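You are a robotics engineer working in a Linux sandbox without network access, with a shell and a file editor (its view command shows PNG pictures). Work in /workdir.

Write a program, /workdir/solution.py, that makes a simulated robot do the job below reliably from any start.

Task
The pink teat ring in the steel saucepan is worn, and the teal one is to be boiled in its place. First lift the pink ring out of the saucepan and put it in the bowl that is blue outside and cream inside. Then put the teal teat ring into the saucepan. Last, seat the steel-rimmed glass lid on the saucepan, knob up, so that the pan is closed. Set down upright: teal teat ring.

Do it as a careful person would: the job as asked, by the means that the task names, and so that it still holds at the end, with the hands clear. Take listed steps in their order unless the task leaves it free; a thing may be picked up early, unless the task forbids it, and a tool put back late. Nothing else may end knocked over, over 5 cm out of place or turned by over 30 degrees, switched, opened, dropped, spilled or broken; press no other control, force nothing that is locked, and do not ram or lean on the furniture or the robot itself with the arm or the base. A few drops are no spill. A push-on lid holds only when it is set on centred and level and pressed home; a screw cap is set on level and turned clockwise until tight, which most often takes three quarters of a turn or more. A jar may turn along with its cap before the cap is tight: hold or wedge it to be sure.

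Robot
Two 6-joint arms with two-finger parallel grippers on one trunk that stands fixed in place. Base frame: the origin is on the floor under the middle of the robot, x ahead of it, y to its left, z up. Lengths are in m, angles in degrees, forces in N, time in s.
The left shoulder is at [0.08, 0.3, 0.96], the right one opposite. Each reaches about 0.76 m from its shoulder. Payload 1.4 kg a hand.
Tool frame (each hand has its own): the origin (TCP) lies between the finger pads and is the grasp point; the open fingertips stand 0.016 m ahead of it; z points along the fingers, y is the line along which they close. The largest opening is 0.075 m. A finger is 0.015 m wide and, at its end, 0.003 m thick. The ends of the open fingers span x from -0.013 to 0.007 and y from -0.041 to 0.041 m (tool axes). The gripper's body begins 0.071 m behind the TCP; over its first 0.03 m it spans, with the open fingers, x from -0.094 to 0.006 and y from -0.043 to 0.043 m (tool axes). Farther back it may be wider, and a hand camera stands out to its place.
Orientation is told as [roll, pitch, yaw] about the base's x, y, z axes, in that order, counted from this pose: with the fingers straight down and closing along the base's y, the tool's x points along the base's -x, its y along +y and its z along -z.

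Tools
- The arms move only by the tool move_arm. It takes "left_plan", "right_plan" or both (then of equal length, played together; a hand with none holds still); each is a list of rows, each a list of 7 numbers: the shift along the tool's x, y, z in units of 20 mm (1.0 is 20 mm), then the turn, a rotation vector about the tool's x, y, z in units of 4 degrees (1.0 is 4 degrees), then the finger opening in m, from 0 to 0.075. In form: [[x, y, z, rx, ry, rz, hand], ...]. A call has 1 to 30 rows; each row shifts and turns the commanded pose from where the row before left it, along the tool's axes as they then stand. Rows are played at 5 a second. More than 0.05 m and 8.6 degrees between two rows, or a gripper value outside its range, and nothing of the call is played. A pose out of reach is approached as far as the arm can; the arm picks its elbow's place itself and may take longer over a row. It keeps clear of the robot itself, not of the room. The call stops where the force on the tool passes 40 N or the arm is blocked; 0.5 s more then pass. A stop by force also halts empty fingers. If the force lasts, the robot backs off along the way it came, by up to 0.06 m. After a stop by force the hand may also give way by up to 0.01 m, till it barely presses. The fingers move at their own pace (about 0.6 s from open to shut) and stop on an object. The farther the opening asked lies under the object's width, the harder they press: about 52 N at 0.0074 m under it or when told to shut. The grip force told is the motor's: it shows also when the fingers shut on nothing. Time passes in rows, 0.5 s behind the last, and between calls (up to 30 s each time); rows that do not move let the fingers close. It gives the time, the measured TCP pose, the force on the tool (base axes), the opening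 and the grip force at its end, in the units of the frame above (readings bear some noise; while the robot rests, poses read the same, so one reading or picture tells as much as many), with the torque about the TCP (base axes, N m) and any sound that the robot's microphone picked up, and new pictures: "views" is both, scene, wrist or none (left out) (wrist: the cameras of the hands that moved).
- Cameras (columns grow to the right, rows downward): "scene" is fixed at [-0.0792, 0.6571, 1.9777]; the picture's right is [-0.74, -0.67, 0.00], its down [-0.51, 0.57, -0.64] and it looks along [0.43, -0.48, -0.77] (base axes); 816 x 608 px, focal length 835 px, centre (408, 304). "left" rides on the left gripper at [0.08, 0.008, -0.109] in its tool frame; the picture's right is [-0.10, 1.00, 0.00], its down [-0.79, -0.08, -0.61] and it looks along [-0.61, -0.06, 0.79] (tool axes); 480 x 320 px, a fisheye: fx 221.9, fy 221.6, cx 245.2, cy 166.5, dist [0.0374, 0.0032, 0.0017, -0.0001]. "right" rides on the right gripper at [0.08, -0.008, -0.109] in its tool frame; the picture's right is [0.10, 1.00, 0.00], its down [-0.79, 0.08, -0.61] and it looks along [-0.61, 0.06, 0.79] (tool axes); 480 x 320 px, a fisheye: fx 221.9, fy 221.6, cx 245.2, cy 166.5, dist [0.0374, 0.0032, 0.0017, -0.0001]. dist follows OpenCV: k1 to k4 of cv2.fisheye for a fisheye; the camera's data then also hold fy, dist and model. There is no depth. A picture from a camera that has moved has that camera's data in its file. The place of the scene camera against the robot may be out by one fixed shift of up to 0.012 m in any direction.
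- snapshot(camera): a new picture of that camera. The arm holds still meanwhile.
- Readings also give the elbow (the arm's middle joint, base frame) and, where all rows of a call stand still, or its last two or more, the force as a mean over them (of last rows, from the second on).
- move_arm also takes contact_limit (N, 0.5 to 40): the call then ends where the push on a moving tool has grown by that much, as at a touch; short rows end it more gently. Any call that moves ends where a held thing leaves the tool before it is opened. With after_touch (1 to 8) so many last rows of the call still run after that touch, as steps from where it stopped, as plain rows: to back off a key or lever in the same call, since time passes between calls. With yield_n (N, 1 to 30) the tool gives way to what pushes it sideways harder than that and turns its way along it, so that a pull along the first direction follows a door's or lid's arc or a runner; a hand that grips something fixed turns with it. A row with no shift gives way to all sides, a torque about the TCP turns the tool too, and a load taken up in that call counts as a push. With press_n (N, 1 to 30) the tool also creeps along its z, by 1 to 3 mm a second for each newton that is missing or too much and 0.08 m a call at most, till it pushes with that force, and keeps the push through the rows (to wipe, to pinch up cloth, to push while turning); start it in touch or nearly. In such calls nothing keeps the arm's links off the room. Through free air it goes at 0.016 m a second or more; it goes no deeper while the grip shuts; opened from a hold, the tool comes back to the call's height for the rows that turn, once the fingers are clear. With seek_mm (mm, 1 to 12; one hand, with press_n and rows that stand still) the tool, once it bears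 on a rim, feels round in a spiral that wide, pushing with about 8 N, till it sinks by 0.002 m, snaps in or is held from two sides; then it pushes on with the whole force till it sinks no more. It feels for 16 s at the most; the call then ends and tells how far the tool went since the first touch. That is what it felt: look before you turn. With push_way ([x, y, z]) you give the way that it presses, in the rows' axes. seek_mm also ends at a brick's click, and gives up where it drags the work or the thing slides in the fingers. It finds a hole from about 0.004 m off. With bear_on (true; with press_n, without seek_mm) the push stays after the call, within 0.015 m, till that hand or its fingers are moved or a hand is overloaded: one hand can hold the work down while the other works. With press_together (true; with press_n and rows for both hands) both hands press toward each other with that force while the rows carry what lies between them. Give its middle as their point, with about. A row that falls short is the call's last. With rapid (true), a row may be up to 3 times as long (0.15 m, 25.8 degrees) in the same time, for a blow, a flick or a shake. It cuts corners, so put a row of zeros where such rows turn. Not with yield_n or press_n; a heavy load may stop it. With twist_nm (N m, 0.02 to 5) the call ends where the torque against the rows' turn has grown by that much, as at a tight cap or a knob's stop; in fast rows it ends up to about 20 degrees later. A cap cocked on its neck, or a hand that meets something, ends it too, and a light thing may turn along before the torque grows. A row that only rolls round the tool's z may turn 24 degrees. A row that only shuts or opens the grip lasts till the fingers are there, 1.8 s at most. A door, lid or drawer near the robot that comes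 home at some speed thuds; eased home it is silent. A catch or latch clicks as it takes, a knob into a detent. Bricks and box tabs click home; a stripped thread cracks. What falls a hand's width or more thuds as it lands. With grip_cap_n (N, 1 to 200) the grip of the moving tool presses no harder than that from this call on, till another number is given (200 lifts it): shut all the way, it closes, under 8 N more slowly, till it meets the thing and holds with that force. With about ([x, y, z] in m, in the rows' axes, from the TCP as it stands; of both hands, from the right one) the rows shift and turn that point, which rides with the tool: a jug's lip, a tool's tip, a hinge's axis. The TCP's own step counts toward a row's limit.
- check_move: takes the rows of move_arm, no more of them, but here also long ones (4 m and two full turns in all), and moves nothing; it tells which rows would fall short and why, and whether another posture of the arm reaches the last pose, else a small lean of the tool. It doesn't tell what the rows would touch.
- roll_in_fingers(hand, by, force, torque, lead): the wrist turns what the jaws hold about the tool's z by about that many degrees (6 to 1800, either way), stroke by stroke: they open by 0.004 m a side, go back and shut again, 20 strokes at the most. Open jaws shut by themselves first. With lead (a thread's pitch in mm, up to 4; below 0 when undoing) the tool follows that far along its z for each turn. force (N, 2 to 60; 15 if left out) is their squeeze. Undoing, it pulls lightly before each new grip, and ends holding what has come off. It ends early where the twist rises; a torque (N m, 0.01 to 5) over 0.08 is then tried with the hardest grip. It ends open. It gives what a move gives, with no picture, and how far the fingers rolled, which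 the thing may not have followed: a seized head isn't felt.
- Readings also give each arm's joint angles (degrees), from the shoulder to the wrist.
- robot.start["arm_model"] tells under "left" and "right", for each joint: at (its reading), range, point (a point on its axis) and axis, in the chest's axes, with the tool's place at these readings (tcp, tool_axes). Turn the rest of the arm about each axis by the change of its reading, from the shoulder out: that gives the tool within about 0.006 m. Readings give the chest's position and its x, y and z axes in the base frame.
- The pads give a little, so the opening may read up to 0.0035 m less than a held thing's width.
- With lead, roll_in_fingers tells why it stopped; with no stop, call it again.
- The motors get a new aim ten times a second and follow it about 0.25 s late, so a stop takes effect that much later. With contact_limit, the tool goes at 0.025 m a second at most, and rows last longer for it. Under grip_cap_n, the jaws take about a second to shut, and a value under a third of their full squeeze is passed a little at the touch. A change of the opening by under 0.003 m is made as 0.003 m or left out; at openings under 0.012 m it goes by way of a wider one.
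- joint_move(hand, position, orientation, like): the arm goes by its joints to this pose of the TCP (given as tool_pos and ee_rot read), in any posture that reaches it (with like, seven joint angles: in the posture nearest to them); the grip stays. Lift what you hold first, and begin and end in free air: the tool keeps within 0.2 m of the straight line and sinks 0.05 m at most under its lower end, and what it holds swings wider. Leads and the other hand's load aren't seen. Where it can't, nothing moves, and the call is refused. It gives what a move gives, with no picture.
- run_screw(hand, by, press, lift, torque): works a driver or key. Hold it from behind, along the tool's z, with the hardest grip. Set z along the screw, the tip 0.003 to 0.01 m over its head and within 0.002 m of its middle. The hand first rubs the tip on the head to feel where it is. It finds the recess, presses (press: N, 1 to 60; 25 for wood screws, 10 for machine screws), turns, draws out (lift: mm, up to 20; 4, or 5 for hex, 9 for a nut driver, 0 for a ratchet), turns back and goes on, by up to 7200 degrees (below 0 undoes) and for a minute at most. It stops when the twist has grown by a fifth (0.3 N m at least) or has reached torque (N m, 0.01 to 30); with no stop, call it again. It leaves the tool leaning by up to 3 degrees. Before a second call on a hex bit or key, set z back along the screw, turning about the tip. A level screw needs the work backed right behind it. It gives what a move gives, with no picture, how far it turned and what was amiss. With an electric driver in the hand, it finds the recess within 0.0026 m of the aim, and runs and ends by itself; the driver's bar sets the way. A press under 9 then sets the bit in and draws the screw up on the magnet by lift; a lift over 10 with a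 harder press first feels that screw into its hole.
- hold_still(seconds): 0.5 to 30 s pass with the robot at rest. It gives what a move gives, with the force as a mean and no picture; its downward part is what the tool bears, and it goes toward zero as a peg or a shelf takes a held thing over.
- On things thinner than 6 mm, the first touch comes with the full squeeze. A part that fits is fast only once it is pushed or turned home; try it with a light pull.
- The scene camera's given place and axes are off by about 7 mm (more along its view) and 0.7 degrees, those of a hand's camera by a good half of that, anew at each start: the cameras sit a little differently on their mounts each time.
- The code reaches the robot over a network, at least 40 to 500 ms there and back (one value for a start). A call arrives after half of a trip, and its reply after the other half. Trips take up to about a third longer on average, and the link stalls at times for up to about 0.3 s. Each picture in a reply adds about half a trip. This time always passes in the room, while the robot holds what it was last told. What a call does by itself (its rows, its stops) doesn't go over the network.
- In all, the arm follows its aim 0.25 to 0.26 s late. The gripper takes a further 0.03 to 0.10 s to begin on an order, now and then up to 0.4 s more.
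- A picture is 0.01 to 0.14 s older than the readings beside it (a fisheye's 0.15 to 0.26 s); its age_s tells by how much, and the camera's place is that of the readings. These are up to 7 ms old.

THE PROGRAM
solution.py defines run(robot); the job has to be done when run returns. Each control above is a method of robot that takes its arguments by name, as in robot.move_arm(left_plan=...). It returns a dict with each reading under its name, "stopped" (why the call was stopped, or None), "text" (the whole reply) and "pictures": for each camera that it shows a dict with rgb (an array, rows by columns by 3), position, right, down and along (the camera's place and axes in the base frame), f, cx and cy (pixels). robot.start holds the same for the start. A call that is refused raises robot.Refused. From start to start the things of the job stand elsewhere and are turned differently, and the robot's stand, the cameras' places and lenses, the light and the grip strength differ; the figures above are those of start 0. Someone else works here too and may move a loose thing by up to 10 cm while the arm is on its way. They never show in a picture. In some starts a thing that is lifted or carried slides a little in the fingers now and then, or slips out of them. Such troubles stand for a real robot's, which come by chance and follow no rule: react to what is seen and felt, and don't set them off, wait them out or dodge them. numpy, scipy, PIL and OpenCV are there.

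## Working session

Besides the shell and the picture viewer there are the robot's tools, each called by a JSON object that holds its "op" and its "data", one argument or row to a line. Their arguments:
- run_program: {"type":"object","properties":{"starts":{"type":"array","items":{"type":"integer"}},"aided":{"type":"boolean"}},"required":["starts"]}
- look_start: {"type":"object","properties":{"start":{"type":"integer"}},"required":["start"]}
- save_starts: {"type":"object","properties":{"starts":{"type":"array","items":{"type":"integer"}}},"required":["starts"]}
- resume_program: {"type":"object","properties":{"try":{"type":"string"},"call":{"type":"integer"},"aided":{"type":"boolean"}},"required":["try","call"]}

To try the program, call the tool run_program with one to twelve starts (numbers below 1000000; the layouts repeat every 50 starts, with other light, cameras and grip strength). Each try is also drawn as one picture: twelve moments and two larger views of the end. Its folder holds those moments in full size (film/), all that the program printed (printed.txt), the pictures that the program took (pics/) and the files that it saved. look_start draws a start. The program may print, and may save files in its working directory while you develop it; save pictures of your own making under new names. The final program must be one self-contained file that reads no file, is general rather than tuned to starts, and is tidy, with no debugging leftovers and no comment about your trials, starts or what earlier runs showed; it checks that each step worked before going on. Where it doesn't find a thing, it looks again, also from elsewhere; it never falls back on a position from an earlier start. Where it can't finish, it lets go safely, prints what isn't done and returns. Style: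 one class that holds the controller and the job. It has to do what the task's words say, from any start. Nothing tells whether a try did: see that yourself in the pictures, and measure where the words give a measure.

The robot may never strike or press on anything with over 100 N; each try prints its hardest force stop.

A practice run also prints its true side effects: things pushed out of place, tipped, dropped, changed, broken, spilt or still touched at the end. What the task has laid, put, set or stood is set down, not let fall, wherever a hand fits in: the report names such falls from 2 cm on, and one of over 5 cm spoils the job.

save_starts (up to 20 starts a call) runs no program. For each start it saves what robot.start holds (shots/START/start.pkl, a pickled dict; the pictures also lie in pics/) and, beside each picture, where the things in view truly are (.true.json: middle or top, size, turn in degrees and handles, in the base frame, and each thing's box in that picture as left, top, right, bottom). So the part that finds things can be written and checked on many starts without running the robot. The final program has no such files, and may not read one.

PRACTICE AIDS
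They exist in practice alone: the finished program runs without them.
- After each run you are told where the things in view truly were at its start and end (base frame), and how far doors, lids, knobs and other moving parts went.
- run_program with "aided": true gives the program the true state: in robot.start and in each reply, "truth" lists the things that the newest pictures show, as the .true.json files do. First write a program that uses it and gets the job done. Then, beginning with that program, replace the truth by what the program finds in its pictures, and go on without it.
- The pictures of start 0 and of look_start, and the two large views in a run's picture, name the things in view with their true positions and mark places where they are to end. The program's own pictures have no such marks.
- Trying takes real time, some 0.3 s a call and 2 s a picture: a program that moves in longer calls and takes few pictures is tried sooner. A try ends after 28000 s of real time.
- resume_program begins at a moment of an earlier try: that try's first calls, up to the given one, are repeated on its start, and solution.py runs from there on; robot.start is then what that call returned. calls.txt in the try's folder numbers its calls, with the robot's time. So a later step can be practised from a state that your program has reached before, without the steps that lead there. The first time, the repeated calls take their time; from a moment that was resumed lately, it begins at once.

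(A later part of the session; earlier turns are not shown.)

View /workdir/m1.png

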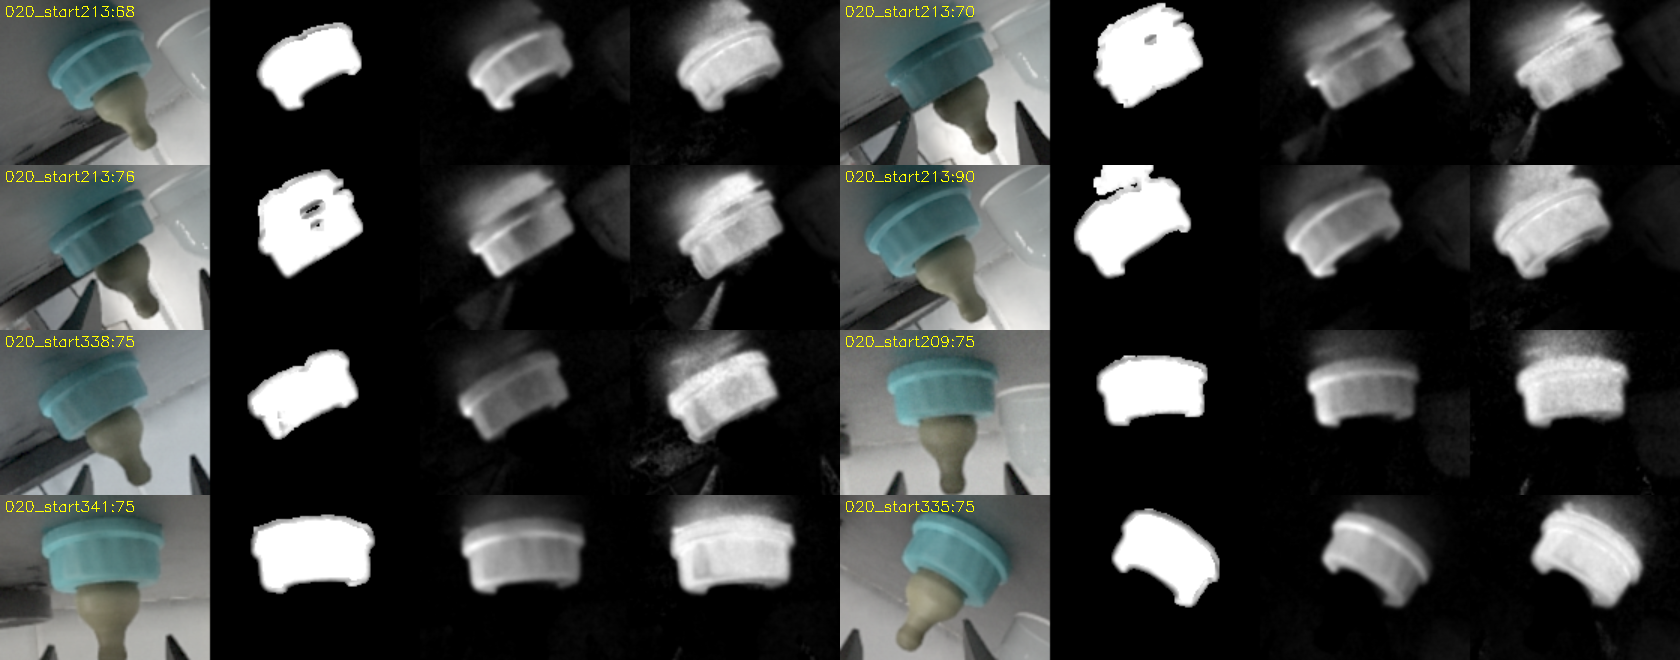

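```bash
cd /workdir && wc -l job.py && sed -n 1,420p job.py
```

```text
1112 job.py
"""Swap the pink teat ring in the saucepan for the teal one, then close the pan.

The arms' readings are only good to about a centimetre, so every grasp and every
set-down is steered by the camera of the hand that does it.
"""
import cv2
import numpy as np
from scipy.optimize import least_squares
from scipy.spatial.transform import Rotation

UP = np.array([0.0, 0.0, 1.0])
LEVEL = np.array([1.0, 1.0, 0.0])
FINGERS_DOWN = np.diag([-1.0, 1.0, -1.0])
SIDE = {"left": 1.0, "right": -1.0}
OPEN = 0.075

# The arm: its upright first axis (for the left side), link lengths and the wrist in tool axes.
SHOULDER, SHOULDER_OFFSET = np.array([0.06, 0.3, 0.96]), 0.02
UPPER_ARM, FOREARM, WRIST_LINK, FOREARM_KINK = 0.264, 0.2523, 0.074, np.radians(13.8)
WRIST = np.array([-0.044, 0.0, -0.166])

# A finger's outline as its camera sees it; y counts from the pad.
FINGER_EDGES = np.array([
    [[-0.051, 0.002, -0.0365], [-0.009, 0.0, 0.011]],
    [[0.006, 0.0024, 0.016], [0.006, 0.0075, -0.012]],
    [[0.006, 0.0075, -0.012], [0.006, 0.0249, -0.054]],
])
FINGER_CORNERS = np.array([
    [0.007, 0.0, 0.017], [-0.009, 0.0, 0.015], [0.007, 0.003, 0.017], [0.007, 0.027, -0.056],
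    [0.007, 0.029, -0.072], [0.007, 0.0, -0.072], [-0.075, 0.0, -0.065],
])

# The hand as balls: x, y, z, radius, and a weight that lets the fingertips go nearer to things.
FINGER_BALLS = np.array([
    [-0.001, 0.001, 0.013, 0.003, 4], [0.003, 0.0, -0.010, 0.006, 1],
    [0.0, 0.008, -0.033, 0.009, 1], [-0.002, 0.018, -0.058, 0.012, 1],
])
HAND_BALLS = np.array([
    *[[x, y, -0.085, 0.016, 1] for x in (-0.008, -0.08) for y in (-0.033, 0.033)],
    *np.linspace([0.087, 0.008, -0.118, 0.015, 1], [0.01, 0.008, -0.122, 0.012, 1], 5),
    *[[-0.044, 0.0, z, 0.04, 1] for z in (-0.13, -0.18, -0.24)],
])

WORKSPACE = np.array([0.55, 0.0, 0.85])  # the middle of the counter top within reach
# Points of the counter that the left hand looks at for a lost thing, each with the hand's roll.
SEARCH = [(0.5, 0.3, 0), (0.7, 0.3, 0), (0.65, 0.1, 0), (0.5, 0.0, 0), (0.68, 0.0, 75), (0.6, -0.12, 75), (0.45, 0.5, 0)]
# Round edges of each thing: radius, height over its foot, and +1 where the inside is brighter.
RIMS = {
    "bowl": [(0.075, 0.0677, 1)],
    "pan": [(0.0895, 0.0927, 1)],
    "lid": [(0.0905, 0.010, 1), (0.0793, 0.010, -1)],
}
# A teat ring's convex parts as circles (radius, height): flange, collar, dome and tip of the teat.
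RING_PARTS = [
    [(0.023, 0.0), (0.023, 0.005)],
    [(0.0205, 0.005), (0.0205, 0.0175), (0.019, 0.020)],
    [(0.0123, 0.020), (0.012, 0.028), (0.007, 0.036)],
    [(0.0055, 0.036), (0.006, 0.047), (0.002, 0.052)],
]
RING_HOLLOW = [(0.0185, 0.0)]
RING_LYING = np.radians(117.0)  # how far from upright a fallen ring comes to rest
FLOORS = {"pan": 0.005, "bowl": 0.008}  # the height of each vessel's floor
FEET = {"pan": 0.084, "bowl": 0.05}  # and the radius of its foot
LID_SEAT = 0.086  # of the seated lid's foot over the pan's
# How a lid may lie on the pan or lean on it: its lean, how many directions to try, and its height.
LID_LEANS = [(0, 1, 0.09), (13, 7, 0.085), (26, 12, 0.06), (39, 16, 0.055), (52, 20, 0.07)]
PAN_HANDLE = np.linspace([0.1, 0.08], [0.245, 0.09], 10)  # radius and height along its middle
# What the hand has to keep clear of: hoops of inner radius, outer radius and height.
HOOPS = {
    "pan": [(0.082, 0.090, 0.093), (0.0, 0.085, 0.005)],
    "bowl": [(0.067, 0.075, 0.068), (0.05, 0.07, 0.035), (0.035, 0.06, 0.016), (0.0, 0.05, 0.008)],
    "lid": [(0.0, 0.091, 0.013), (0.0, 0.07, 0.023), (0.0, 0.045, 0.031), (0.0, 0.02, 0.058)],
    "pink": [(0.0, 0.023, 0.052)],
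    "teal": [(0.0, 0.023, 0.052)],
}
# Where a thing can be gripped: the height over its foot, the opening that goes round it there,
# and the least and greatest gap of fingers that have shut on that very part.
GRIPS = {
    "teat": (0.049, 0.045, 0.007, 0.0116),
    "dome": (0.028, 0.04, 0.017, 0.028),
    "collar": (0.012, 0.062, 0.036, 0.049),
    "knob": (0.048, OPEN, 0.036, 0.044),
}
BITE = np.array([0.0, 0.0, 0.007])  # where the gripped point is to lie in the tool frame
TRAVEL_HEIGHT = 0.185
# The way down to a thing, as heights and how far back the hand is there. It ends in a forward
# sweep, so that no joint turns round in its play on the last stretch.
DESCENT = ([0.0, 0.07, 0.14], [0.0, 0.05, 0.065])
SELF_RIGHTING = 40.0  # a ring let go at up to this lean, in degrees, falls onto its foot
# A collar's colour: its hue in degrees, and the mix of red, green and blue that shows it best.
COLOURS = {"pink": (338.0, [0.7, -1.0, 0.3]), "teal": (187.0, [-1.0, 0.7, 0.3])}


def unit(v):
    return v / (np.linalg.norm(v, axis=-1, keepdims=True) + 1e-12)


def turn(rotvec):
    return cv2.Rodrigues(np.array(rotvec, float))[0]


def swing(a, b):
    """The smallest rotation that takes direction a to direction b."""
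    normal = np.cross(a, b)
    if np.linalg.norm(normal) < 1e-6:
        normal = np.cross(a, [0.6, 0.8, 0.0])
    return turn(unit(normal) * np.radians(angle(a, b)))


def angle(a, b):
    return np.degrees(np.arccos(np.clip((a * b).sum(-1), -1.0, 1.0)))


def circle(count):
    a = np.linspace(0.0, 2 * np.pi, count, endpoint=False)
    return np.stack([np.cos(a), np.sin(a), 0 * a], -1)


def orientation(heading, tilt, roll=0.0):
    """Tool axes for fingers tilted forward from straight down, all in degrees."""
    angles = np.stack(np.broadcast_arrays(heading, -tilt, -roll), -1)
    return Rotation.from_euler("ZYZ", angles, degrees=True).as_matrix() @ FINGERS_DOWN


def dip(name, axis):
    """How far the lowest point of a leaning ring or lid lies under the middle of its foot."""
    radius, height = np.array([(0.08, 0.0)] if name == "lid" else sum(RING_PARTS, [])).T
    return (np.linalg.norm(axis[..., :2], axis=-1, keepdims=True) * radius - axis[..., 2:] * height).max(-1)


def leaning(tilt, count):
    """Directions all round that lean from upright by an angle in radians."""
    return circle(count) * np.sin(tilt) + UP * np.cos(tilt)


def project(view, points):
    local = (points - view["origin"]) @ view["axes"]
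    if view["dist"] is None:
        scale = 1.0 / np.maximum(local[..., 2], 1e-3)
    else:
        radius = np.hypot(local[..., 0], local[..., 1]) + 1e-9
        theta = np.minimum(np.arctan2(radius, local[..., 2]), 1.6)
        scale = theta * np.polyval([*view["dist"][::-1], 1.0], theta ** 2) / radius
    return local[..., :2] * scale[..., None] * view["focal"] + view["centre"]


def rays(view):
    """The direction in which each pixel looks."""
    flat = (np.dstack(np.indices(view["grey"].shape)[::-1]) - view["centre"]) / view["focal"]
    theta = bent = np.linalg.norm(flat, axis=-1, keepdims=True)
    if view["dist"] is None:
        theta = np.arctan(bent)
    else:
        for _ in range(4):
            theta = bent / np.polyval([*view["dist"][::-1], 1.0], theta ** 2)
    return np.dstack([unit(flat) * np.sin(theta), np.cos(theta)]) @ view["axes"].T


def sample(image, pixels, border=cv2.BORDER_REPLICATE):
    grid = pixels.astype(np.float32).reshape(len(pixels), -1, 2)
    return cv2.remap(image, grid, None, cv2.INTER_LINEAR, borderMode=border).reshape(pixels.shape[:-1])


def blur(image, sigma):
    return cv2.GaussianBlur(image.astype(np.float32), (0, 0), sigma)


def squared(v):
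    """A field of plane vectors squared as complex numbers, so that opposite ones become equal."""
    return np.array([v[0] ** 2 - v[1] ** 2, 2 * v[0] * v[1]])


def square(size):
    return np.ones((size, size), np.uint8)


class Unfinished(Exception):
    """A step of the job cannot be done."""


class TeatRingSwap:
    """The controller of both arms, their cameras, and the job itself."""

    trace = []

    def __init__(self, robot):
        self.robot = robot
        self.state = robot.start
        self.grip = {hand: OPEN for hand in SIDE}
        self.lean = {hand: np.eye(3) for hand in SIDE}  # true tool axes in the read ones
        self.mount = {}  # each hand camera's place and axes in the tool frame
        for hand in SIDE:
            view = self.make_view(robot.start["pictures"][hand])
            position, axes = self.pose(hand)
            self.mount[hand] = (axes.T @ (view["origin"] - position), axes.T @ view["axes"])
        self.place = {}  # the middle of each thing's foot, as last seen
        self.axis = {}  # and the direction of its top
        self.handle = np.zeros(72)  # the evidence for each direction of the pan's handle
        self.part = "teat"  # the part by which the thing in hand, or the next, is gripped
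        self.carriage = None  # the tool axes in which the held thing is carried
        self.held = None  # the name of the thing in hand, and its foot and axis in the tool frame
        self.taken = None  # the point that it was taken from, and the tool axes then

    # ------------------------------------------------------------------ motion

    def read_axes(self, hand):
        return Rotation.from_euler("xyz", self.state[hand + "_ee_rot"], degrees=True).as_matrix() @ FINGERS_DOWN

    def pose(self, hand):
        return np.array(self.state[hand + "_tool_pos"]), self.read_axes(hand) @ self.lean[hand]

    def play(self, hand, steps, **options):
        rows = [[*map(float, step), self.grip[hand]] for step in steps]
        self.state = self.robot.move_arm(**{hand + "_plan": rows}, **options)
        if self.held and "left the tool" in str(self.state["stopped"]):
            # The thing may only have slid: the fingers tell once they have come to rest.
            still = {hand + "_plan": [[0.0] * 6 + [self.grip[hand]]] * 3}
            self.state = dict(self.robot.move_arm(**still, **options), stopped=self.state["stopped"])
        if self.held and self.state[hand + "_finger_gap"] < 0.003:
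            print("NOTE lost", self.held[0])
            self.place.pop(self.held[0])
            self.held = None

    def move(self, hand, position, axes=None, pace=0.03):
        """Go in a straight line from the measured pose, easing in and out."""
        start, start_axes = self.pose(hand)
        axes = start_axes if axes is None else axes
        shift = position - start
        read = self.read_axes(hand)
        twist = Rotation.from_matrix(read.T @ axes @ self.lean[hand].T).as_rotvec()
        count = max(np.linalg.norm(shift) / pace, np.degrees(np.linalg.norm(twist)) / 5.0)
        marks = (1 - np.cos(np.linspace(0.0, np.pi, int(count) + 2))) / 2
        steps = [np.r_[(read @ turn(twist * a)).T @ shift / 0.02, np.degrees(twist) / 4] * (b - a)
                 for a, b in zip(marks, marks[1:])]
        for first in range(0, len(steps), 30):
            self.play(hand, steps[first:first + 30])
            if self.state["stopped"]:
                return False
        reached, reached_axes = self.pose(hand)
        return np.linalg.norm(reached - position) < 0.035 and np.abs(reached_axes - axes).max() < 0.2

    def travel(self, hand, position, axes):
        """Go to a pose above the things, by way of a drawn-in pose if the straight way is out of reach."""
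        start, start_axes = self.pose(hand)
        way = np.linspace(0.1, 0.9, 9)[:, None]
        turns = start_axes @ Rotation.from_rotvec(way * Rotation.from_matrix(start_axes.T @ axes).as_rotvec()).as_matrix()
        if self.spare_reach(hand, start + way * (position - start), turns).min() < 0.002:
            middle = (start + position) / 2
            outward = (middle - self.shoulder(hand)) * LEVEL
            middle += unit(outward) * np.clip(np.linalg.norm(outward) - 0.08, 0.3, 0.55) - outward
            print("NOTE detour")
            if not self.move(hand, middle, orientation(self.heading(hand, middle), 40.0)):
                return False
        return self.move(hand, position, axes)

    def nudge(self, hand, shift):
        """Make a small shift from the wrist and never backward: the long links would jump in their play."""
        position, axes = self.pose(hand)
        lever = axes @ (UP * WRIST_LINK - WRIST)
        hinge = unit(np.cross(UP, position - lever - self.shoulder(hand)))
        sweep = np.cross(hinge, lever)
        pitch = shift @ sweep / (sweep @ sweep)
        advance = shift @ unit(lever)
        shift = pitch * sweep + hinge * (shift @ hinge) + unit(lever) * advance * (advance > 0.002)
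        return self.move(hand, position + shift, turn(hinge * pitch) @ axes)

    def set_grip(self, hand, opening, **options):
        self.grip[hand] = opening
        self.play(hand, np.zeros((3, 6)), **options)

    @staticmethod
    def shoulder(hand):
        return SHOULDER * [1.0, SIDE[hand], 1.0]

    def heading(self, hand, point):
        outward = point - self.shoulder(hand)
        return np.degrees(np.arctan2(outward[..., 1], outward[..., 0]))

    def spare_reach(self, hand, position, axes):
        """How much farther the arm could stretch at these poses; negative where it cannot take them."""
        axes = axes @ self.lean[hand].T
        x, y, z = np.moveaxis(axes, -1, 0)
        wrist = position + axes @ WRIST - self.shoulder(hand)
        outward = unit(wrist * LEVEL)
        pitch = np.pi - np.arctan2((z * outward).sum(-1), -z[..., 2])
        out = np.linalg.norm(wrist[..., :2], axis=-1) - SHOULDER_OFFSET - WRIST_LINK * np.sin(pitch)
        rise = wrist[..., 2] - WRIST_LINK * np.cos(pitch)
        span = np.hypot(out, rise)
        fold = np.clip((span ** 2 + FOREARM ** 2 - UPPER_ARM ** 2) / (2 * span * FOREARM), -1.0, 1.0)
        bend = pitch - np.arctan2(out, rise) - np.arccos(fold) - FOREARM_KINK
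        unrolled = np.cross(np.cross(UP, outward), z)
        roll = np.arctan2((y * unrolled).sum(-1), (x * unrolled).sum(-1))
        in_range = (np.abs(bend) < np.radians(83)) & (np.abs(roll) < np.radians(112))
        return np.where(in_range, UPPER_ARM + FOREARM - span, -1.0)

    # ------------------------------------------------------------------ pictures

    @staticmethod
    def make_view(picture):
        colour = blur(picture["rgb"], 0.7)
        grey = colour.mean(-1)
        colour /= np.median(colour[grey > 30] / grey[grey > 30, None], axis=0)
        return {
            "colour": colour, "grey": grey, "tone": np.sqrt(grey + 5), "clear": np.ones_like(grey),
            "origin": np.array(picture["position"], float),
            "axes": np.column_stack([picture[key] for key in ("right", "down", "along")]),
            "focal": np.array([picture["f"], picture.get("fy", picture["f"])]),
            "centre": np.array([picture["cx"], picture["cy"]]) - 0.5,
            "dist": picture["dist"] if picture.get("model") == "fisheye" else None,
        }

    def look(self, hand):
        """A picture of a hand's camera, placed by the hand's pose, with the gripper masked out."""
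        self.play(hand, np.zeros((1, 6)), views="wrist")
        return self.hand_view(hand)

    def hand_view(self, hand):
        view = self.make_view(self.state["pictures"][hand])
        view["origin"], view["axes"] = self.mount[hand]
        clear = np.zeros(view["grey"].shape, np.uint8)
        cv2.circle(clear, tuple(view["centre"].astype(int).tolist()), int(1.09 * view["focal"][0]), 1, -1)
        corners = FINGER_CORNERS + [0.0, self.state[hand + "_finger_gap"] / 2, 0.0]
        body = np.linspace([0.007, -0.05, -0.062], [0.007, 0.05, -0.062], 5)
        for part in (corners, corners * [1, -1, 1], np.r_[body, body - [0.03, 0.0, 0.08]]):
            cv2.fillConvexPoly(clear, cv2.convexHull(project(view, part).astype(np.int32)), 0)
        view["clear"] = cv2.erode(clear, square(5), borderValue=0).astype(np.float32)
        position, axes = self.pose(hand)
        view["origin"], view["axes"] = position + axes @ view["origin"], axes @ view["axes"]
        return view

    def overview(self):
        return self.make_view(self.robot.snapshot(camera="scene")["pictures"]["scene"])

    @staticmethod
    def fit_edges(image, clear, outline, spread, windows):
        """Fit the parameters of outline(x) -> (pixels, normals toward the dark side) to an image.

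        Returns the parameters, and which points are in view and which lie on an edge.
        """
        x = np.zeros(len(spread))
        for window in windows:
            pixels, normals = outline(x)
            steps = np.arange(-window - 1, window + 1.01, 0.5)
            profile = sample(image, pixels[:, None] + steps[:, None] * normals[:, None])
            drop, steps = profile[:, :-2] - profile[:, 2:], steps[1:-1]
            left, middle, right = drop[:, :-2], drop[:, 1:-1], drop[:, 2:]
            peaks = middle * ((middle >= left) & (middle > right)) * np.exp(-0.5 * (steps[1:-1] / window) ** 2)
            best = np.arange(len(pixels)), peaks.argmax(1)
            a, b, c = left[best], middle[best], right[best]
            offset = steps[1:-1][best[1]] + 0.25 * (a - c) / np.minimum(a - 2 * b + c, -1e-6)
            found = pixels + offset[:, None] * normals
            seen = sample(clear, pixels, cv2.BORDER_CONSTANT) > 0.9
            good = seen & (peaks[best] > 0.15)

            def misfit(x):
                return np.r_[((outline(x)[0] - found) * normals).sum(1) * good, 0.3 * x / spread]

            x = least_squares(misfit, x, loss="cauchy", f_scale=0.6, x_scale=spread, max_nfev=12).x
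        return x, seen, good & (np.abs(misfit(x)[:len(good)]) < 0.8)

    def fit_mount(self, hand):
        """Correct the camera's place on the hand from the dark fingers against a bright wall."""
        view = self.look(hand)
        tone = view["tone"]
        origin, axes = self.mount[hand]
        edges = FINGER_EDGES + [0.0, self.state[hand + "_finger_gap"] / 2, 0.0]
        edges = np.r_[edges, edges[:, ::-1] * [1, -1, 1]]
        along = np.linspace(0.1, 0.9, 10)[:, None, None]
        points = (edges[:, 0] * (1 - along) + edges[:, 1] * along).reshape(-1, 3)
        ahead = points + 0.01 * np.tile(edges[:, 1] - edges[:, 0], (len(along), 1))

        def outline(x):
            moved = dict(view, origin=origin + x[:3], axes=turn(x[3:]) @ axes)
            pixels = project(moved, points)
            return pixels, unit(project(moved, ahead) - pixels) @ [[0.0, 1.0], [-1.0, 0.0]]

        def contrast(shift):
            pixels, normals = outline(np.r_[shift, 0.0, 0.0, 0.0])
            return np.tanh(sample(tone, pixels - 3 * normals) - sample(tone, pixels + 3 * normals)).sum()

        shifts = np.mgrid[-5:6, -5:6, -2:3].reshape(3, -1).T * [0.0025, 0.0025, 0.005] @ axes.T
        origin = origin + max(shifts, key=contrast)
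        x, _, on_edge = self.fit_edges(view["grey"] / 25, np.ones_like(tone), outline,
                                       np.repeat([0.004, 0.006], 3), (6, 4, 2))
        if on_edge.mean() > 0.75:
            self.mount[hand] = (origin + x[:3], turn(x[3:]) @ axes)
        return on_edge.mean() > 0.75

    def fit_rim(self, view, name, foot, axis, windows=(6, 4, 2, 2)):
        """Refine the pose of a round thing from a near guess: foot, axis and a score of 0 to 1."""
        frame = swing(UP, axis)
        height = RIMS[name][0][1]
        middle = foot + axis * height
        points = np.array([circle(120) * r + UP * (z - height) for r, z, _ in RIMS[name]])
        signs = np.array([sign for _, _, sign in RIMS[name]])[:, None, None]

        def outline(x):
            pixels = project(view, middle + x[:3] + points @ (frame @ turn([x[3], x[4], 0.0])).T)
            normals = unit(np.roll(pixels, -1, 1) - np.roll(pixels, 1, 1)) @ [[0.0, 1.0], [-1.0, 0.0]]
            return pixels.reshape(-1, 2), (normals * signs).reshape(-1, 2)

        spread = np.array([0.02, 0.02, 0.02, 0.08, 0.08])
        x, seen, on_edge = self.fit_edges(view["tone"], view["clear"], outline, spread, windows)
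        axis = frame @ turn([x[3], x[4], 0.0]) @ UP
        # A band counts most where both of its edges show: that tells the lid from the bare pan.
        matched = np.sqrt(on_edge.mean() * on_edge.reshape(len(points), -1).all(0).mean())
        return middle + x[:3] - axis * height, axis, matched / max(seen.mean(), 0.45)

    def find_rim(self, view, name, near, within, axis=UP):
        """Search the picture, flattened onto the plane of the rim, for a round thing: its fits."""
        cell, (radius, height, _) = 0.002, RIMS[name][0]
        cells = int((within + radius) / cell) + 10
        grid = np.mgrid[-cells:cells + 1, -cells:cells + 1] * cell
        plane = near + np.dstack([*grid, 0 * grid[0] + height]) @ swing(UP, axis).T
        pixels = project(view, plane)
        slope = np.array(np.gradient(blur(sample(view["tone"], pixels), 1.3)))
        slope *= sample(view["clear"], pixels, cv2.BORDER_CONSTANT) / (np.hypot(*slope) + 0.12)
        offsets = np.mgrid[-60:61, -60:61] * cell
        distance = np.hypot(*offsets) + 1e-9
        outward = offsets / distance
```

```bash
cd /workdir && sed -n 420,800p job.py
```

```text
        outward = offsets / distance
        above = (view["origin"] - plane[0, 0]) @ axis
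        guesses = []
        for scale in np.arange(0.85, 1.16, 0.03):
            if abs(above / scale - above) > 0.035:
                continue
            bands = np.array([-sign * np.exp(-0.5 * ((distance - r * scale) / 0.0015) ** 2) for r, _, sign in RIMS[name]])
            # Squared slopes ignore which side is brighter, so that glare beside a rim does not hide it.
            kernels = np.r_[outward * bands.sum(0), squared(outward) * np.abs(bands).sum(0)] / np.abs(bands).sum()
            score = sum(cv2.filter2D(s, -1, k.astype(np.float32), borderType=cv2.BORDER_CONSTANT)
                        for s, k in zip(np.r_[slope, squared(slope)], kernels))
            peak = (score == cv2.dilate(score, square(15))) & (np.hypot(*grid) < within)
            guesses += [(value, view["origin"] + (point - view["origin"]) / scale - axis * height)
                        for value, point in zip(score[peak], plane[peak])]
        fits = []
        for _, guess in sorted(guesses, key=lambda g: -g[0])[:8]:
            fits.append(self.fit_rim(view, name, guess, axis))
            if fits[-1][2] > 0.8 and self.could_be(view, name, *fits[-1][:2]):
                break
        return fits

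    def could_be(self, view, name, foot, axis):
        """Whether a round edge at this pose can be the named thing, by its height, place and colours."""
        height = foot[2] - WORKSPACE[2]
        if name == "lid":
            by_pan = "pan" in self.place and np.linalg.norm((foot - self.place["pan"])[:2]) < 0.18
            if by_pan and (self.vessel_of(foot) == "pan" or angle(axis, UP) > 12):
                return 0.01 < height < LID_SEAT + 0.035 and angle(axis, UP) < 65
            return abs(height) < 0.035 and angle(axis, UP) < 20
        if abs(height) > 0.035 or angle(axis, UP) > 12 or self.vessel_of(foot) not in (None, name):
            return False
        if name == "pan" or name in self.place:
            return True
        radius, height, _ = RIMS[name][0]
        inside, outside = (np.median(sample(view["grey"], project(view, foot + UP * height + circle(40) * radius * r)))
                           for r in (0.8, 1.2))
        wall = [foot + circle(60) * radius * r + UP * height * z for r, z in ((1.0, 0.95), (0.95, 0.7), (0.85, 0.45))]
        red, green, blue = np.moveaxis(view["colour"], -1, 0)
        blueness = sample((blue - np.maximum(red, green)) / (view["grey"] + 15), project(view, np.array(wall)))
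        return inside > 1.3 * outside and (blueness > 0.2).mean() > 0.04

    @staticmethod
    def collar_blobs(view, name):
        """The patches of a collar's colour, the most colourful first, each as a soft mask."""
        rgb = view["colour"]
        hue = cv2.cvtColor(rgb / 255, cv2.COLOR_RGB2HSV)[..., 0]
        chroma = rgb @ np.float32(COLOURS[name][1])
        purity = chroma / (view["grey"] + 15) * (np.abs((hue - COLOURS[name][0] + 180) % 360 - 180) < 22)
        purity *= cv2.dilate(view["clear"], square(3))
        strength = purity * chroma  # far lower in the collar's reflections than in its own shade
        core = (purity > 0.15) & (strength > 0.23 * cv2.dilate(strength, square(61)))
        core = cv2.morphologyEx(core.astype(np.uint8), cv2.MORPH_OPEN, square(3))
        count, labels = cv2.connectedComponents(cv2.dilate(core, square(3)))
        soft = np.clip(1.2 * chroma / np.maximum(cv2.dilate(chroma, square(5)), 6) - 0.15, 0, 1)
        soft = np.maximum(soft, cv2.erode(core, square(5)))
        weight = np.bincount(labels.ravel(), (core * purity ** 3 * view["clear"]).ravel(), count)
        return [soft * (labels == i) for i in np.argsort(-weight)[:5] if weight[i] > 0.15]

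    @staticmethod
    def fit_ring(view, blob, foot, axis, spread):
        """Fit a ring's outline to a patch of colour: foot, axis and their overlap from 0 to 1.

        spread is how far the guess may be out: in x, y and z, in its lean and square to that.
        """
        rows, columns = np.nonzero(blob)
        stride = 1 + len(rows) // 2000
        rows, columns = np.mgrid[max(rows.min() - 8, 0):min(rows.max() + 9, blob.shape[0]):stride,
                                 max(columns.min() - 8, 0):min(columns.max() + 9, blob.shape[1]):stride]
        keep = view["clear"][rows, columns] > 0.5
        rows, columns = rows[keep], columns[keep]
        ways = circle(32)[:, :2].T
        extents, seen = np.c_[columns, rows] @ ways, blob[rows, columns]
        parts = [np.concatenate([circle(24) * r + UP * (z - 0.01) for r, z in part]) for part in [*RING_PARTS, RING_HOLLOW]]
        frame = Rotation.from_euler("ZY", [np.arctan2(axis[1], axis[0]), np.radians(angle(axis, UP))]).as_matrix()
        middle, spread = foot + 0.01 * axis, np.array(spread)

        def drawn(x, softness):
            axes = frame @ turn([x[4], x[3], 0.0])
            cover = []
            for part in parts:
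                hull = (project(view, middle + x[:3] + part @ axes.T) @ ways).max(0)
                cover.append(0.5 - 0.5 * np.tanh((extents - hull).max(1) / softness))
            flange, collar, dome, tip, hollow = cover
            facing = (view["origin"] - middle) @ axes[:, 2] / 0.02
            solid = np.maximum(flange, collar) * (1 - np.clip(facing, 0, 1) * np.maximum(dome, tip))
            return solid + (seen - solid) * hollow * np.clip(-facing, 0, 1)

        x = np.zeros(5)
        for softness in (3.0, 1.3):
            x = least_squares(lambda x: np.r_[drawn(x, softness) - seen, 0.7 * x / spread], x,
                              x_scale=[0.002, 0.002, 0.002, 0.1, 0.1], max_nfev=15, ftol=1e-3).x
        cover = drawn(x, 1.3)
        axis = frame @ turn([x[4], x[3], 0.0]) @ UP
        # A sliver fits any pose, so the overlap counts against a fair part of the collar's whole size.
        whole = 0.0009 * (view["focal"][0] / np.linalg.norm(middle + x[:3] - view["origin"]) / stride) ** 2
        overlap = np.minimum(cover, seen).sum() / max(np.maximum(cover, seen).sum(), 0.5 * whole)
        return middle + x[:3] - 0.01 * axis, axis, overlap

    @staticmethod
    def teat_shows(view, foot, axis):
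        """How clearly the amber teat is seen where a ring's pose puts it: 1 surely, -1 surely not."""
        red, green, blue = np.moveaxis(view["colour"], -1, 0)
        amber = (np.minimum(red, green) - blue) / (view["grey"] + 15)
        teat = project(view, foot + np.linspace(0.025, 0.047, 6)[:, None] * axis)
        around = project(view, foot + 0.02 * axis + circle(24) @ view["axes"].T * 0.045)
        shown = sample(view["clear"], teat, cv2.BORDER_CONSTANT) > 0.5
        if (view["origin"] - foot) @ axis < 0.02:
            collar = np.r_[circle(16) * 0.023, circle(16) * 0.021 + UP * 0.02] @ swing(UP, axis).T
            hull = cv2.convexHull(project(view, foot + collar).astype(np.float32))
            shown &= [cv2.pointPolygonTest(hull, tuple(pixel), False) < 0 for pixel in teat]
        marks = np.clip((sample(amber, teat) - np.median(sample(amber, around))) / 0.05 - 1, -1, 1)
        return (marks * shown).sum() / max(shown.sum(), 3)

    # ------------------------------------------------------------------ finding things

    def see_rim(self, view, name, within, any_lean=False):
        """Update the place of the pan, the bowl or the lid from a picture."""
        near, fits = self.place.get(name, WORKSPACE), []
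        self.dbg = 0
        if view["origin"][2] < near[2] + RIMS[name][0][1] + 0.02:
            return False
        if name in self.place:
            foot, axis, score = self.fit_rim(view, name, near, self.axis[name])
            if angle(axis, self.axis[name]) < 8 and np.linalg.norm(foot - near) < 0.015:
                fits.append((foot, axis, score + 0.1 * (np.linalg.norm(foot - near) < 0.006)))
        if not fits or fits[0][2] < (0.65 if name == "lid" else 0.85):
            fits += self.find_rim(view, name, near, within, self.axis[name] if name in self.place else UP)
        if any_lean:
            for tilt, count, height in LID_LEANS:
                for axis in leaning(np.radians(tilt), count):
                    fits += self.find_rim(view, name, self.place["pan"] + UP * height, 0.17, axis)
        fits = [fit for fit in fits if fit[2] > 0.49 and self.could_be(view, name, *fit[:2])]
        if fits:
            self.place[name], self.axis[name], self.dbg = max(fits, key=lambda fit: fit[2])
            if name == "pan":
                self.see_handle(view)
        return bool(fits)

    def see_handle(self, view):
        """Note where round the pan a bright bar shows; a view from above counts for more than a flat one."""
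        ways = circle(len(self.handle))[:, None]
        middle = self.place["pan"] + ways * PAN_HANDLE[:, :1] + UP * PAN_HANDLE[:, 1:]
        left, on, right = (project(view, middle + side * np.cross(UP, ways)) for side in (-0.02, 0.0, 0.02))
        contrast = sample(view["tone"], on) - np.maximum(sample(view["tone"], left), sample(view["tone"], right))
        shown = np.clip(contrast, 0, 1) * sample(view["clear"], on, cv2.BORDER_CONSTANT)
        self.handle = np.maximum(self.handle, (shown * unit(view["origin"] - middle)[..., 2]).mean(1))

    def level(self, hand, view, name):
        """Take the hand's error of orientation from the rim of a thing that stands level."""
        position, axes = self.pose(hand)
        fix = swing(self.axis[name], UP)
        self.lean[hand] = self.read_axes(hand).T @ fix @ axes
        view["origin"], view["axes"] = position + fix @ (view["origin"] - position), fix @ view["axes"]
        self.place[name], self.axis[name] = position + fix @ (self.place[name] - position), UP

    def vessel_of(self, point):
        for name in FLOORS:
            if name in self.place and np.linalg.norm((point - self.place[name])[:2]) < RIMS[name][0][0]:
                return name
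        return None

    def regions(self, view, sights):
        """Which pixels show the inside of each vessel, and which the counter (under None)."""
        regions = {None: view["clear"]}
        across_x, across_y = np.moveaxis(sights[..., :2] / np.minimum(sights[..., 2:], -0.01), -1, 0).astype(np.float32)
        for vessel in FLOORS.keys() & self.place.keys():
            for radius, height in np.linspace([FEET[vessel], 0.0], RIMS[vessel][0][:2], 8):
                x, y, z = np.float32(self.place[vessel] + UP * height - view["origin"])
                off_middle = np.hypot(across_x * z - x, across_y * z - y)
                regions[None] = regions[None] * (off_middle > radius)
            regions[vessel] = view["clear"] * (off_middle < radius - 0.002)
        return regions

    def see_ring(self, view, name, within, any_lean=True):
        """Update the pose of a ring that stands or lies on the counter, in the pan or in the bowl."""
        near = self.place[name] + 0.01 * self.axis[name] if name in self.place else WORKSPACE + 0.01 * UP
        axes = [UP, *leaning(RING_LYING, 8)] if any_lean else [self.axis[name]]
        sights = rays(view)
        regions = self.regions(view, sights)
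        for blob in self.collar_blobs(dict(view, clear=sum(regions.values())), name):
            vessel = max(regions, key=lambda key: (blob * regions[key]).sum())
            part = dict(view, clear=regions[vessel])
            floor = self.place.get(vessel or "pan", WORKSPACE)[2] + FLOORS.get(vessel, 0.0)
            sight, fits = unit(np.tensordot(blob * part["clear"], sights)), []
            for axis in axes:
                rest, upright = floor + dip(name, axis), angle(axis, UP) < 1
                # Only from near does the ring's size tell its height better than the floor under it does.
                distance, doubt = sight @ (near - view["origin"]), 0.02
                if vessel or distance > 0.27 or np.linalg.norm(view["origin"] + sight * distance - near) > 0.02:
                    distance = (rest + 0.011 * axis[2] - view["origin"][2]) / min(sight[2], -0.05)
                    doubt = 0.0002 if vessel or distance > 0.27 else doubt
                middle = view["origin"] + sight * distance
                if np.linalg.norm(middle - near) > within + 0.02:
                    break
                spread = [0.05, 0.05, doubt, 0.002, 0.002 if upright else 0.4]
                if vessel and not upright:  # it may lean on the wall
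                    spread[2:4] = 0.001, 0.05
                foot, found, overlap = self.fit_ring(part, blob, middle - 0.011 * axis, axis, spread)
                shows = self.teat_shows(part, foot, found)
                self.trace.append((round(angle(found, UP)), round(np.degrees(np.arctan2(found[1], found[0]))), round(float(overlap), 2), round(float(shows), 2), round((foot[2] - rest) * 1000), round(float(distance), 2)))
                if overlap + 0.1 * max(shows, 0) > 0.68 and abs(foot[2] - rest) < 0.04:
                    fits.append((overlap + 0.18 * shows + 0.04 * upright, foot, UP if upright else found))
                    if upright and overlap > 0.8 and shows > 0.6:
                        break
            if fits:
                self.dbg, self.place[name], self.axis[name] = max(fits, key=lambda fit: fit[0])
                return True
        return False

    def see_held(self, hand, view):
        """Measure how the held thing sits in the fingers and mask it out."""
        name, foot, axis = self.held
        position, axes = self.pose(hand)
        foot, axis = position + axes @ foot, axes @ axis
        if name in RIMS:
            fits = [self.fit_rim(view, name, foot, axis, (first, 8, 4, 2)) for first in (8, 20)]
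        else:
            spread = [0.01, 0.01, 0.01, 0.3, 0.3]
            fits = [self.fit_ring(view, blob, foot, axis, spread) for blob in self.collar_blobs(view, name)]
        fits = [fit for fit in fits if fit[2] > (0.3 if name in RIMS else 0.8)]
        if fits:
            foot, axis, score = max(fits, key=lambda fit: fit[2])
            self.held = name, axes.T @ (foot - position), axes.T @ axis
            print("  held", np.round((foot + axis * GRIPS[self.part][0] - position) @ axes * 1000, 1), np.round(axis @ axes * 57, 1), "s%.2f" % score, self.state[hand + "_finger_gap"])
        else:
            print("  held not seen")
        frame = swing(UP, axis)
        if name in RIMS:
            band = [project(view, foot + (circle(60) * r + UP * 0.01) @ frame.T) for r in (0.093, 0.076)]
            cv2.fillPoly(view["clear"], [edge.astype(np.int32) for edge in band], 0)
        else:
            body = np.r_[circle(16) * 0.025, circle(16) * 0.022 + UP * 0.02, [UP * 0.055]] @ frame.T
            cv2.fillConvexPoly(view["clear"], cv2.convexHull(project(view, foot + body).astype(np.int32)), 0)

    def see(self, hand, name, any_lean=False):
        """Look for a thing with a hand's camera from where the hand is."""
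        view = self.look(hand)
        if self.held:
            self.see_held(hand, view)
        rim = name if name in RIMS else self.vessel_of(self.place[name])
        if rim:
            before = self.place[rim]
            if self.see_rim(view, rim, 0.15):
                if rim != "lid" or self.lid_lies_flat():
                    self.level(hand, view, rim)
                if rim == name:
                    return True
                self.place[name] = self.place[name] + self.place[rim] - before
        return name in COLOURS and self.see_ring(view, name, 0.15, any_lean)

    def lid_lies_flat(self):
        return self.place["lid"][2] < WORKSPACE[2] + 0.035 and angle(self.axis["lid"], UP) < 7

    def survey(self):
        """Find what stands on the counter in the fixed camera's picture."""
        view = self.overview()
        for name in RIMS:
            self.see_rim(view, name, 0.55)
        self.see_ring(view, "teal", 0.55)

    def go_and_face(self, hand, point, ground, roll=0.0):
        """Move so that the hand's camera has a point in the clear part of its picture.

        A rolled hand looks more steeply into a vessel. A hand that holds something keeps its tilt.
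        """
        choices = orientation(self.heading(hand, point), np.arange(24.0, 70.0, 2.0), roll)
        for axes in [self.carriage] if self.held else choices:
            camera = axes @ self.mount[hand][0]
            sight = axes @ [-0.34, -0.6 * axes[2, 1], 1.0]
            sight[2] = min(sight[2], -0.4)
            position = point - camera + sight * (ground + TRAVEL_HEIGHT + camera[2] - point[2]) / sight[2]
            if self.spare_reach(hand, position, axes) > 0.012:
                break
        if np.linalg.norm(position - self.pose(hand)[0]) > 0.03 or np.abs(axes - self.pose(hand)[1]).max() > 0.2:
            self.travel(hand, position, axes)

    def confirm(self, hand, name):
        """Look at a thing where it was last seen, from several sides if need be, until two looks agree."""
        rolls = [0.0, 75.0 * SIDE[hand], -75.0 * SIDE[hand]]
        for _ in range(8):
            before, axis = self.place[name], self.axis[name]
            rim = name if name in RIMS else self.vessel_of(before)
            point = self.place[rim] + UP * RIMS[rim][0][1] if rim else before + axis * 0.03
            self.go_and_face(hand, point, self.ground(name), rolls[0])
            seen = self.see(hand, name, any_lean=True)
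            print("locate", name, rolls[0], seen, "s%.2f" % self.dbg, np.round((self.place[name] - before) * 1000, 1), np.round(self.axis[name], 2))
            if seen and np.linalg.norm(self.place[name] - before) < 0.003 and angle(self.axis[name], axis) < 8:
                return True
            rolls = rolls if seen else rolls[1:]
            if not rolls:
                break
        return False

    def expect(self, name, vessel):
        """Have the next look for a thing begin at the middle of a vessel."""
        self.place[name], self.axis[name] = self.place[vessel] + UP * self.rest_height(name, vessel), UP

    def spot(self, view, name):
        """Search a whole picture for a thing."""
        self.place.pop(name, None)
        if name in COLOURS:
            return self.see_ring(view, name, 0.55)
        by_pan = name == "lid" and "pan" in self.place
        return self.see_rim(view, name, 0.55) or by_pan and self.see_rim(view, name, 0.55, any_lean=True)

    def locate(self, hand, name):
        """Find a thing: where it was, in the fixed camera's picture, in the vessels, or on the counter."""
        if name in self.place and self.confirm(hand, name):
            return
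        if not self.held:
            self.rest(hand)
        if self.spot(self.overview(), name) and self.confirm(hand, name):
            return
        for vessel in FLOORS if name in COLOURS else ():
            if vessel in self.place and self.place[vessel][1] * SIDE[hand] > -0.15:
                self.expect(name, vessel)
                if self.confirm(hand, name):
                    return
        for x, y, roll in SEARCH:
            self.go_and_face(hand, np.array([x, y * SIDE[hand], WORKSPACE[2]]), WORKSPACE[2], roll * SIDE[hand])
            if self.spot(self.look(hand), name) and self.confirm(hand, name):
                return
        raise Unfinished(f"the {name} was not found")

    # ------------------------------------------------------------------ choosing a pose

    def distance(self, points, ground, skip):
        """How far points are from the things on the counter."""
        height = points[..., 2] - ground
        distance = np.full(height.shape, 1.0)
        for name in self.place.keys() - {skip}:
            offset = points[..., :2] - self.place[name][:2]
            radius = np.linalg.norm(offset, axis=-1)
            for inner, outer, top in HOOPS[name]:
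                across = np.maximum(radius - outer, inner - radius if inner else -1.0)
                over = height - top
                outside = np.hypot(np.maximum(across, 0), np.maximum(over, 0))
                distance = np.minimum(distance, outside + np.minimum(np.maximum(across, over), 0))
            if name == "pan":
                way = circle(len(self.handle))[self.handle.argmax(), :2]
                along = np.clip(offset @ way, *PAN_HANDLE[[0, -1], 0])[..., None]
                aside = np.linalg.norm(offset - along * way, axis=-1)
                distance = np.minimum(distance, np.hypot(aside, height - PAN_HANDLE[:, 1].mean()) - 0.014)
        return distance

    def clearance(self, hand, positions, axes, opening, ground, skip):
        """The least room between the hand and what is around it along each path."""
        fingers = FINGER_BALLS + [0.0, opening / 2, 0.0, 0.0, 0.0]
        balls = np.r_[fingers, fingers * [1, -1, 1, 1, 1], HAND_BALLS * [1, SIDE[hand], 1, 1, 1]]
        points = positions[:, :, None] + (balls[:, :3] @ axes.transpose(0, 2, 1))[:, None]
        distance = np.minimum(self.distance(points, ground, skip), points[..., 2] - ground)
        return ((distance - balls[:, 3]) * balls[:, 4]).min((1, 2))

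    @staticmethod
    def above(position, axes, height, sweep=True):
        """The point at a height on the way down to a pose."""
        forward = axes[..., 2] * LEVEL
        forward = forward / np.maximum(np.linalg.norm(forward, axis=-1, keepdims=True), 0.45)
        return position + UP * height - sweep * forward * np.interp(height, *DESCENT)

    def gate(self, position, axes, ground, sweep=True):
        return self.above(position, axes, max(ground + TRAVEL_HEIGHT - position[2], 0.0), sweep)

    def hardship(self, hand, name, part, positions, axes, ground, sweep=True):
        """A cost for coming down to each pose with or for a thing: it grows as reach or room runs out."""
        rise = np.maximum(ground + TRAVEL_HEIGHT - positions[:, None, 2:], 0.0)
        path = self.above(positions[:, None], axes[:, None], rise * np.array([[0.0, 0.12, 0.3, 0.52, 1.0]]).T, sweep)
        reach = self.spare_reach(hand, path, axes[:, None]).min(1)
        room, able = np.zeros(len(reach)), reach > 0.001
        room[able] = self.clearance(hand, path[able], axes[able], GRIPS[part][1], ground, name)
        cost = (np.maximum(0.016 - reach, 0) / 0.0025) ** 2 + (np.maximum(0.018 - room, 0) / 0.002) ** 2
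        self.dbg = reach, room
        return np.where(room > 0.001, cost, np.inf)

    def grip_point(self, name, part):
        return self.place[name] + self.axis[name] * GRIPS[part][0]

    def plan_grasp(self, hand, name, vessel):
        """How to take a standing thing so that it can also be set down in or on a vessel: cost, part, axes."""
        part = "knob" if name == "lid" else "teat"
        veer, tilt, roll = np.mgrid[-20:21:10, 10:81:2, -45:46:5].reshape(3, -1).astype(float)
```

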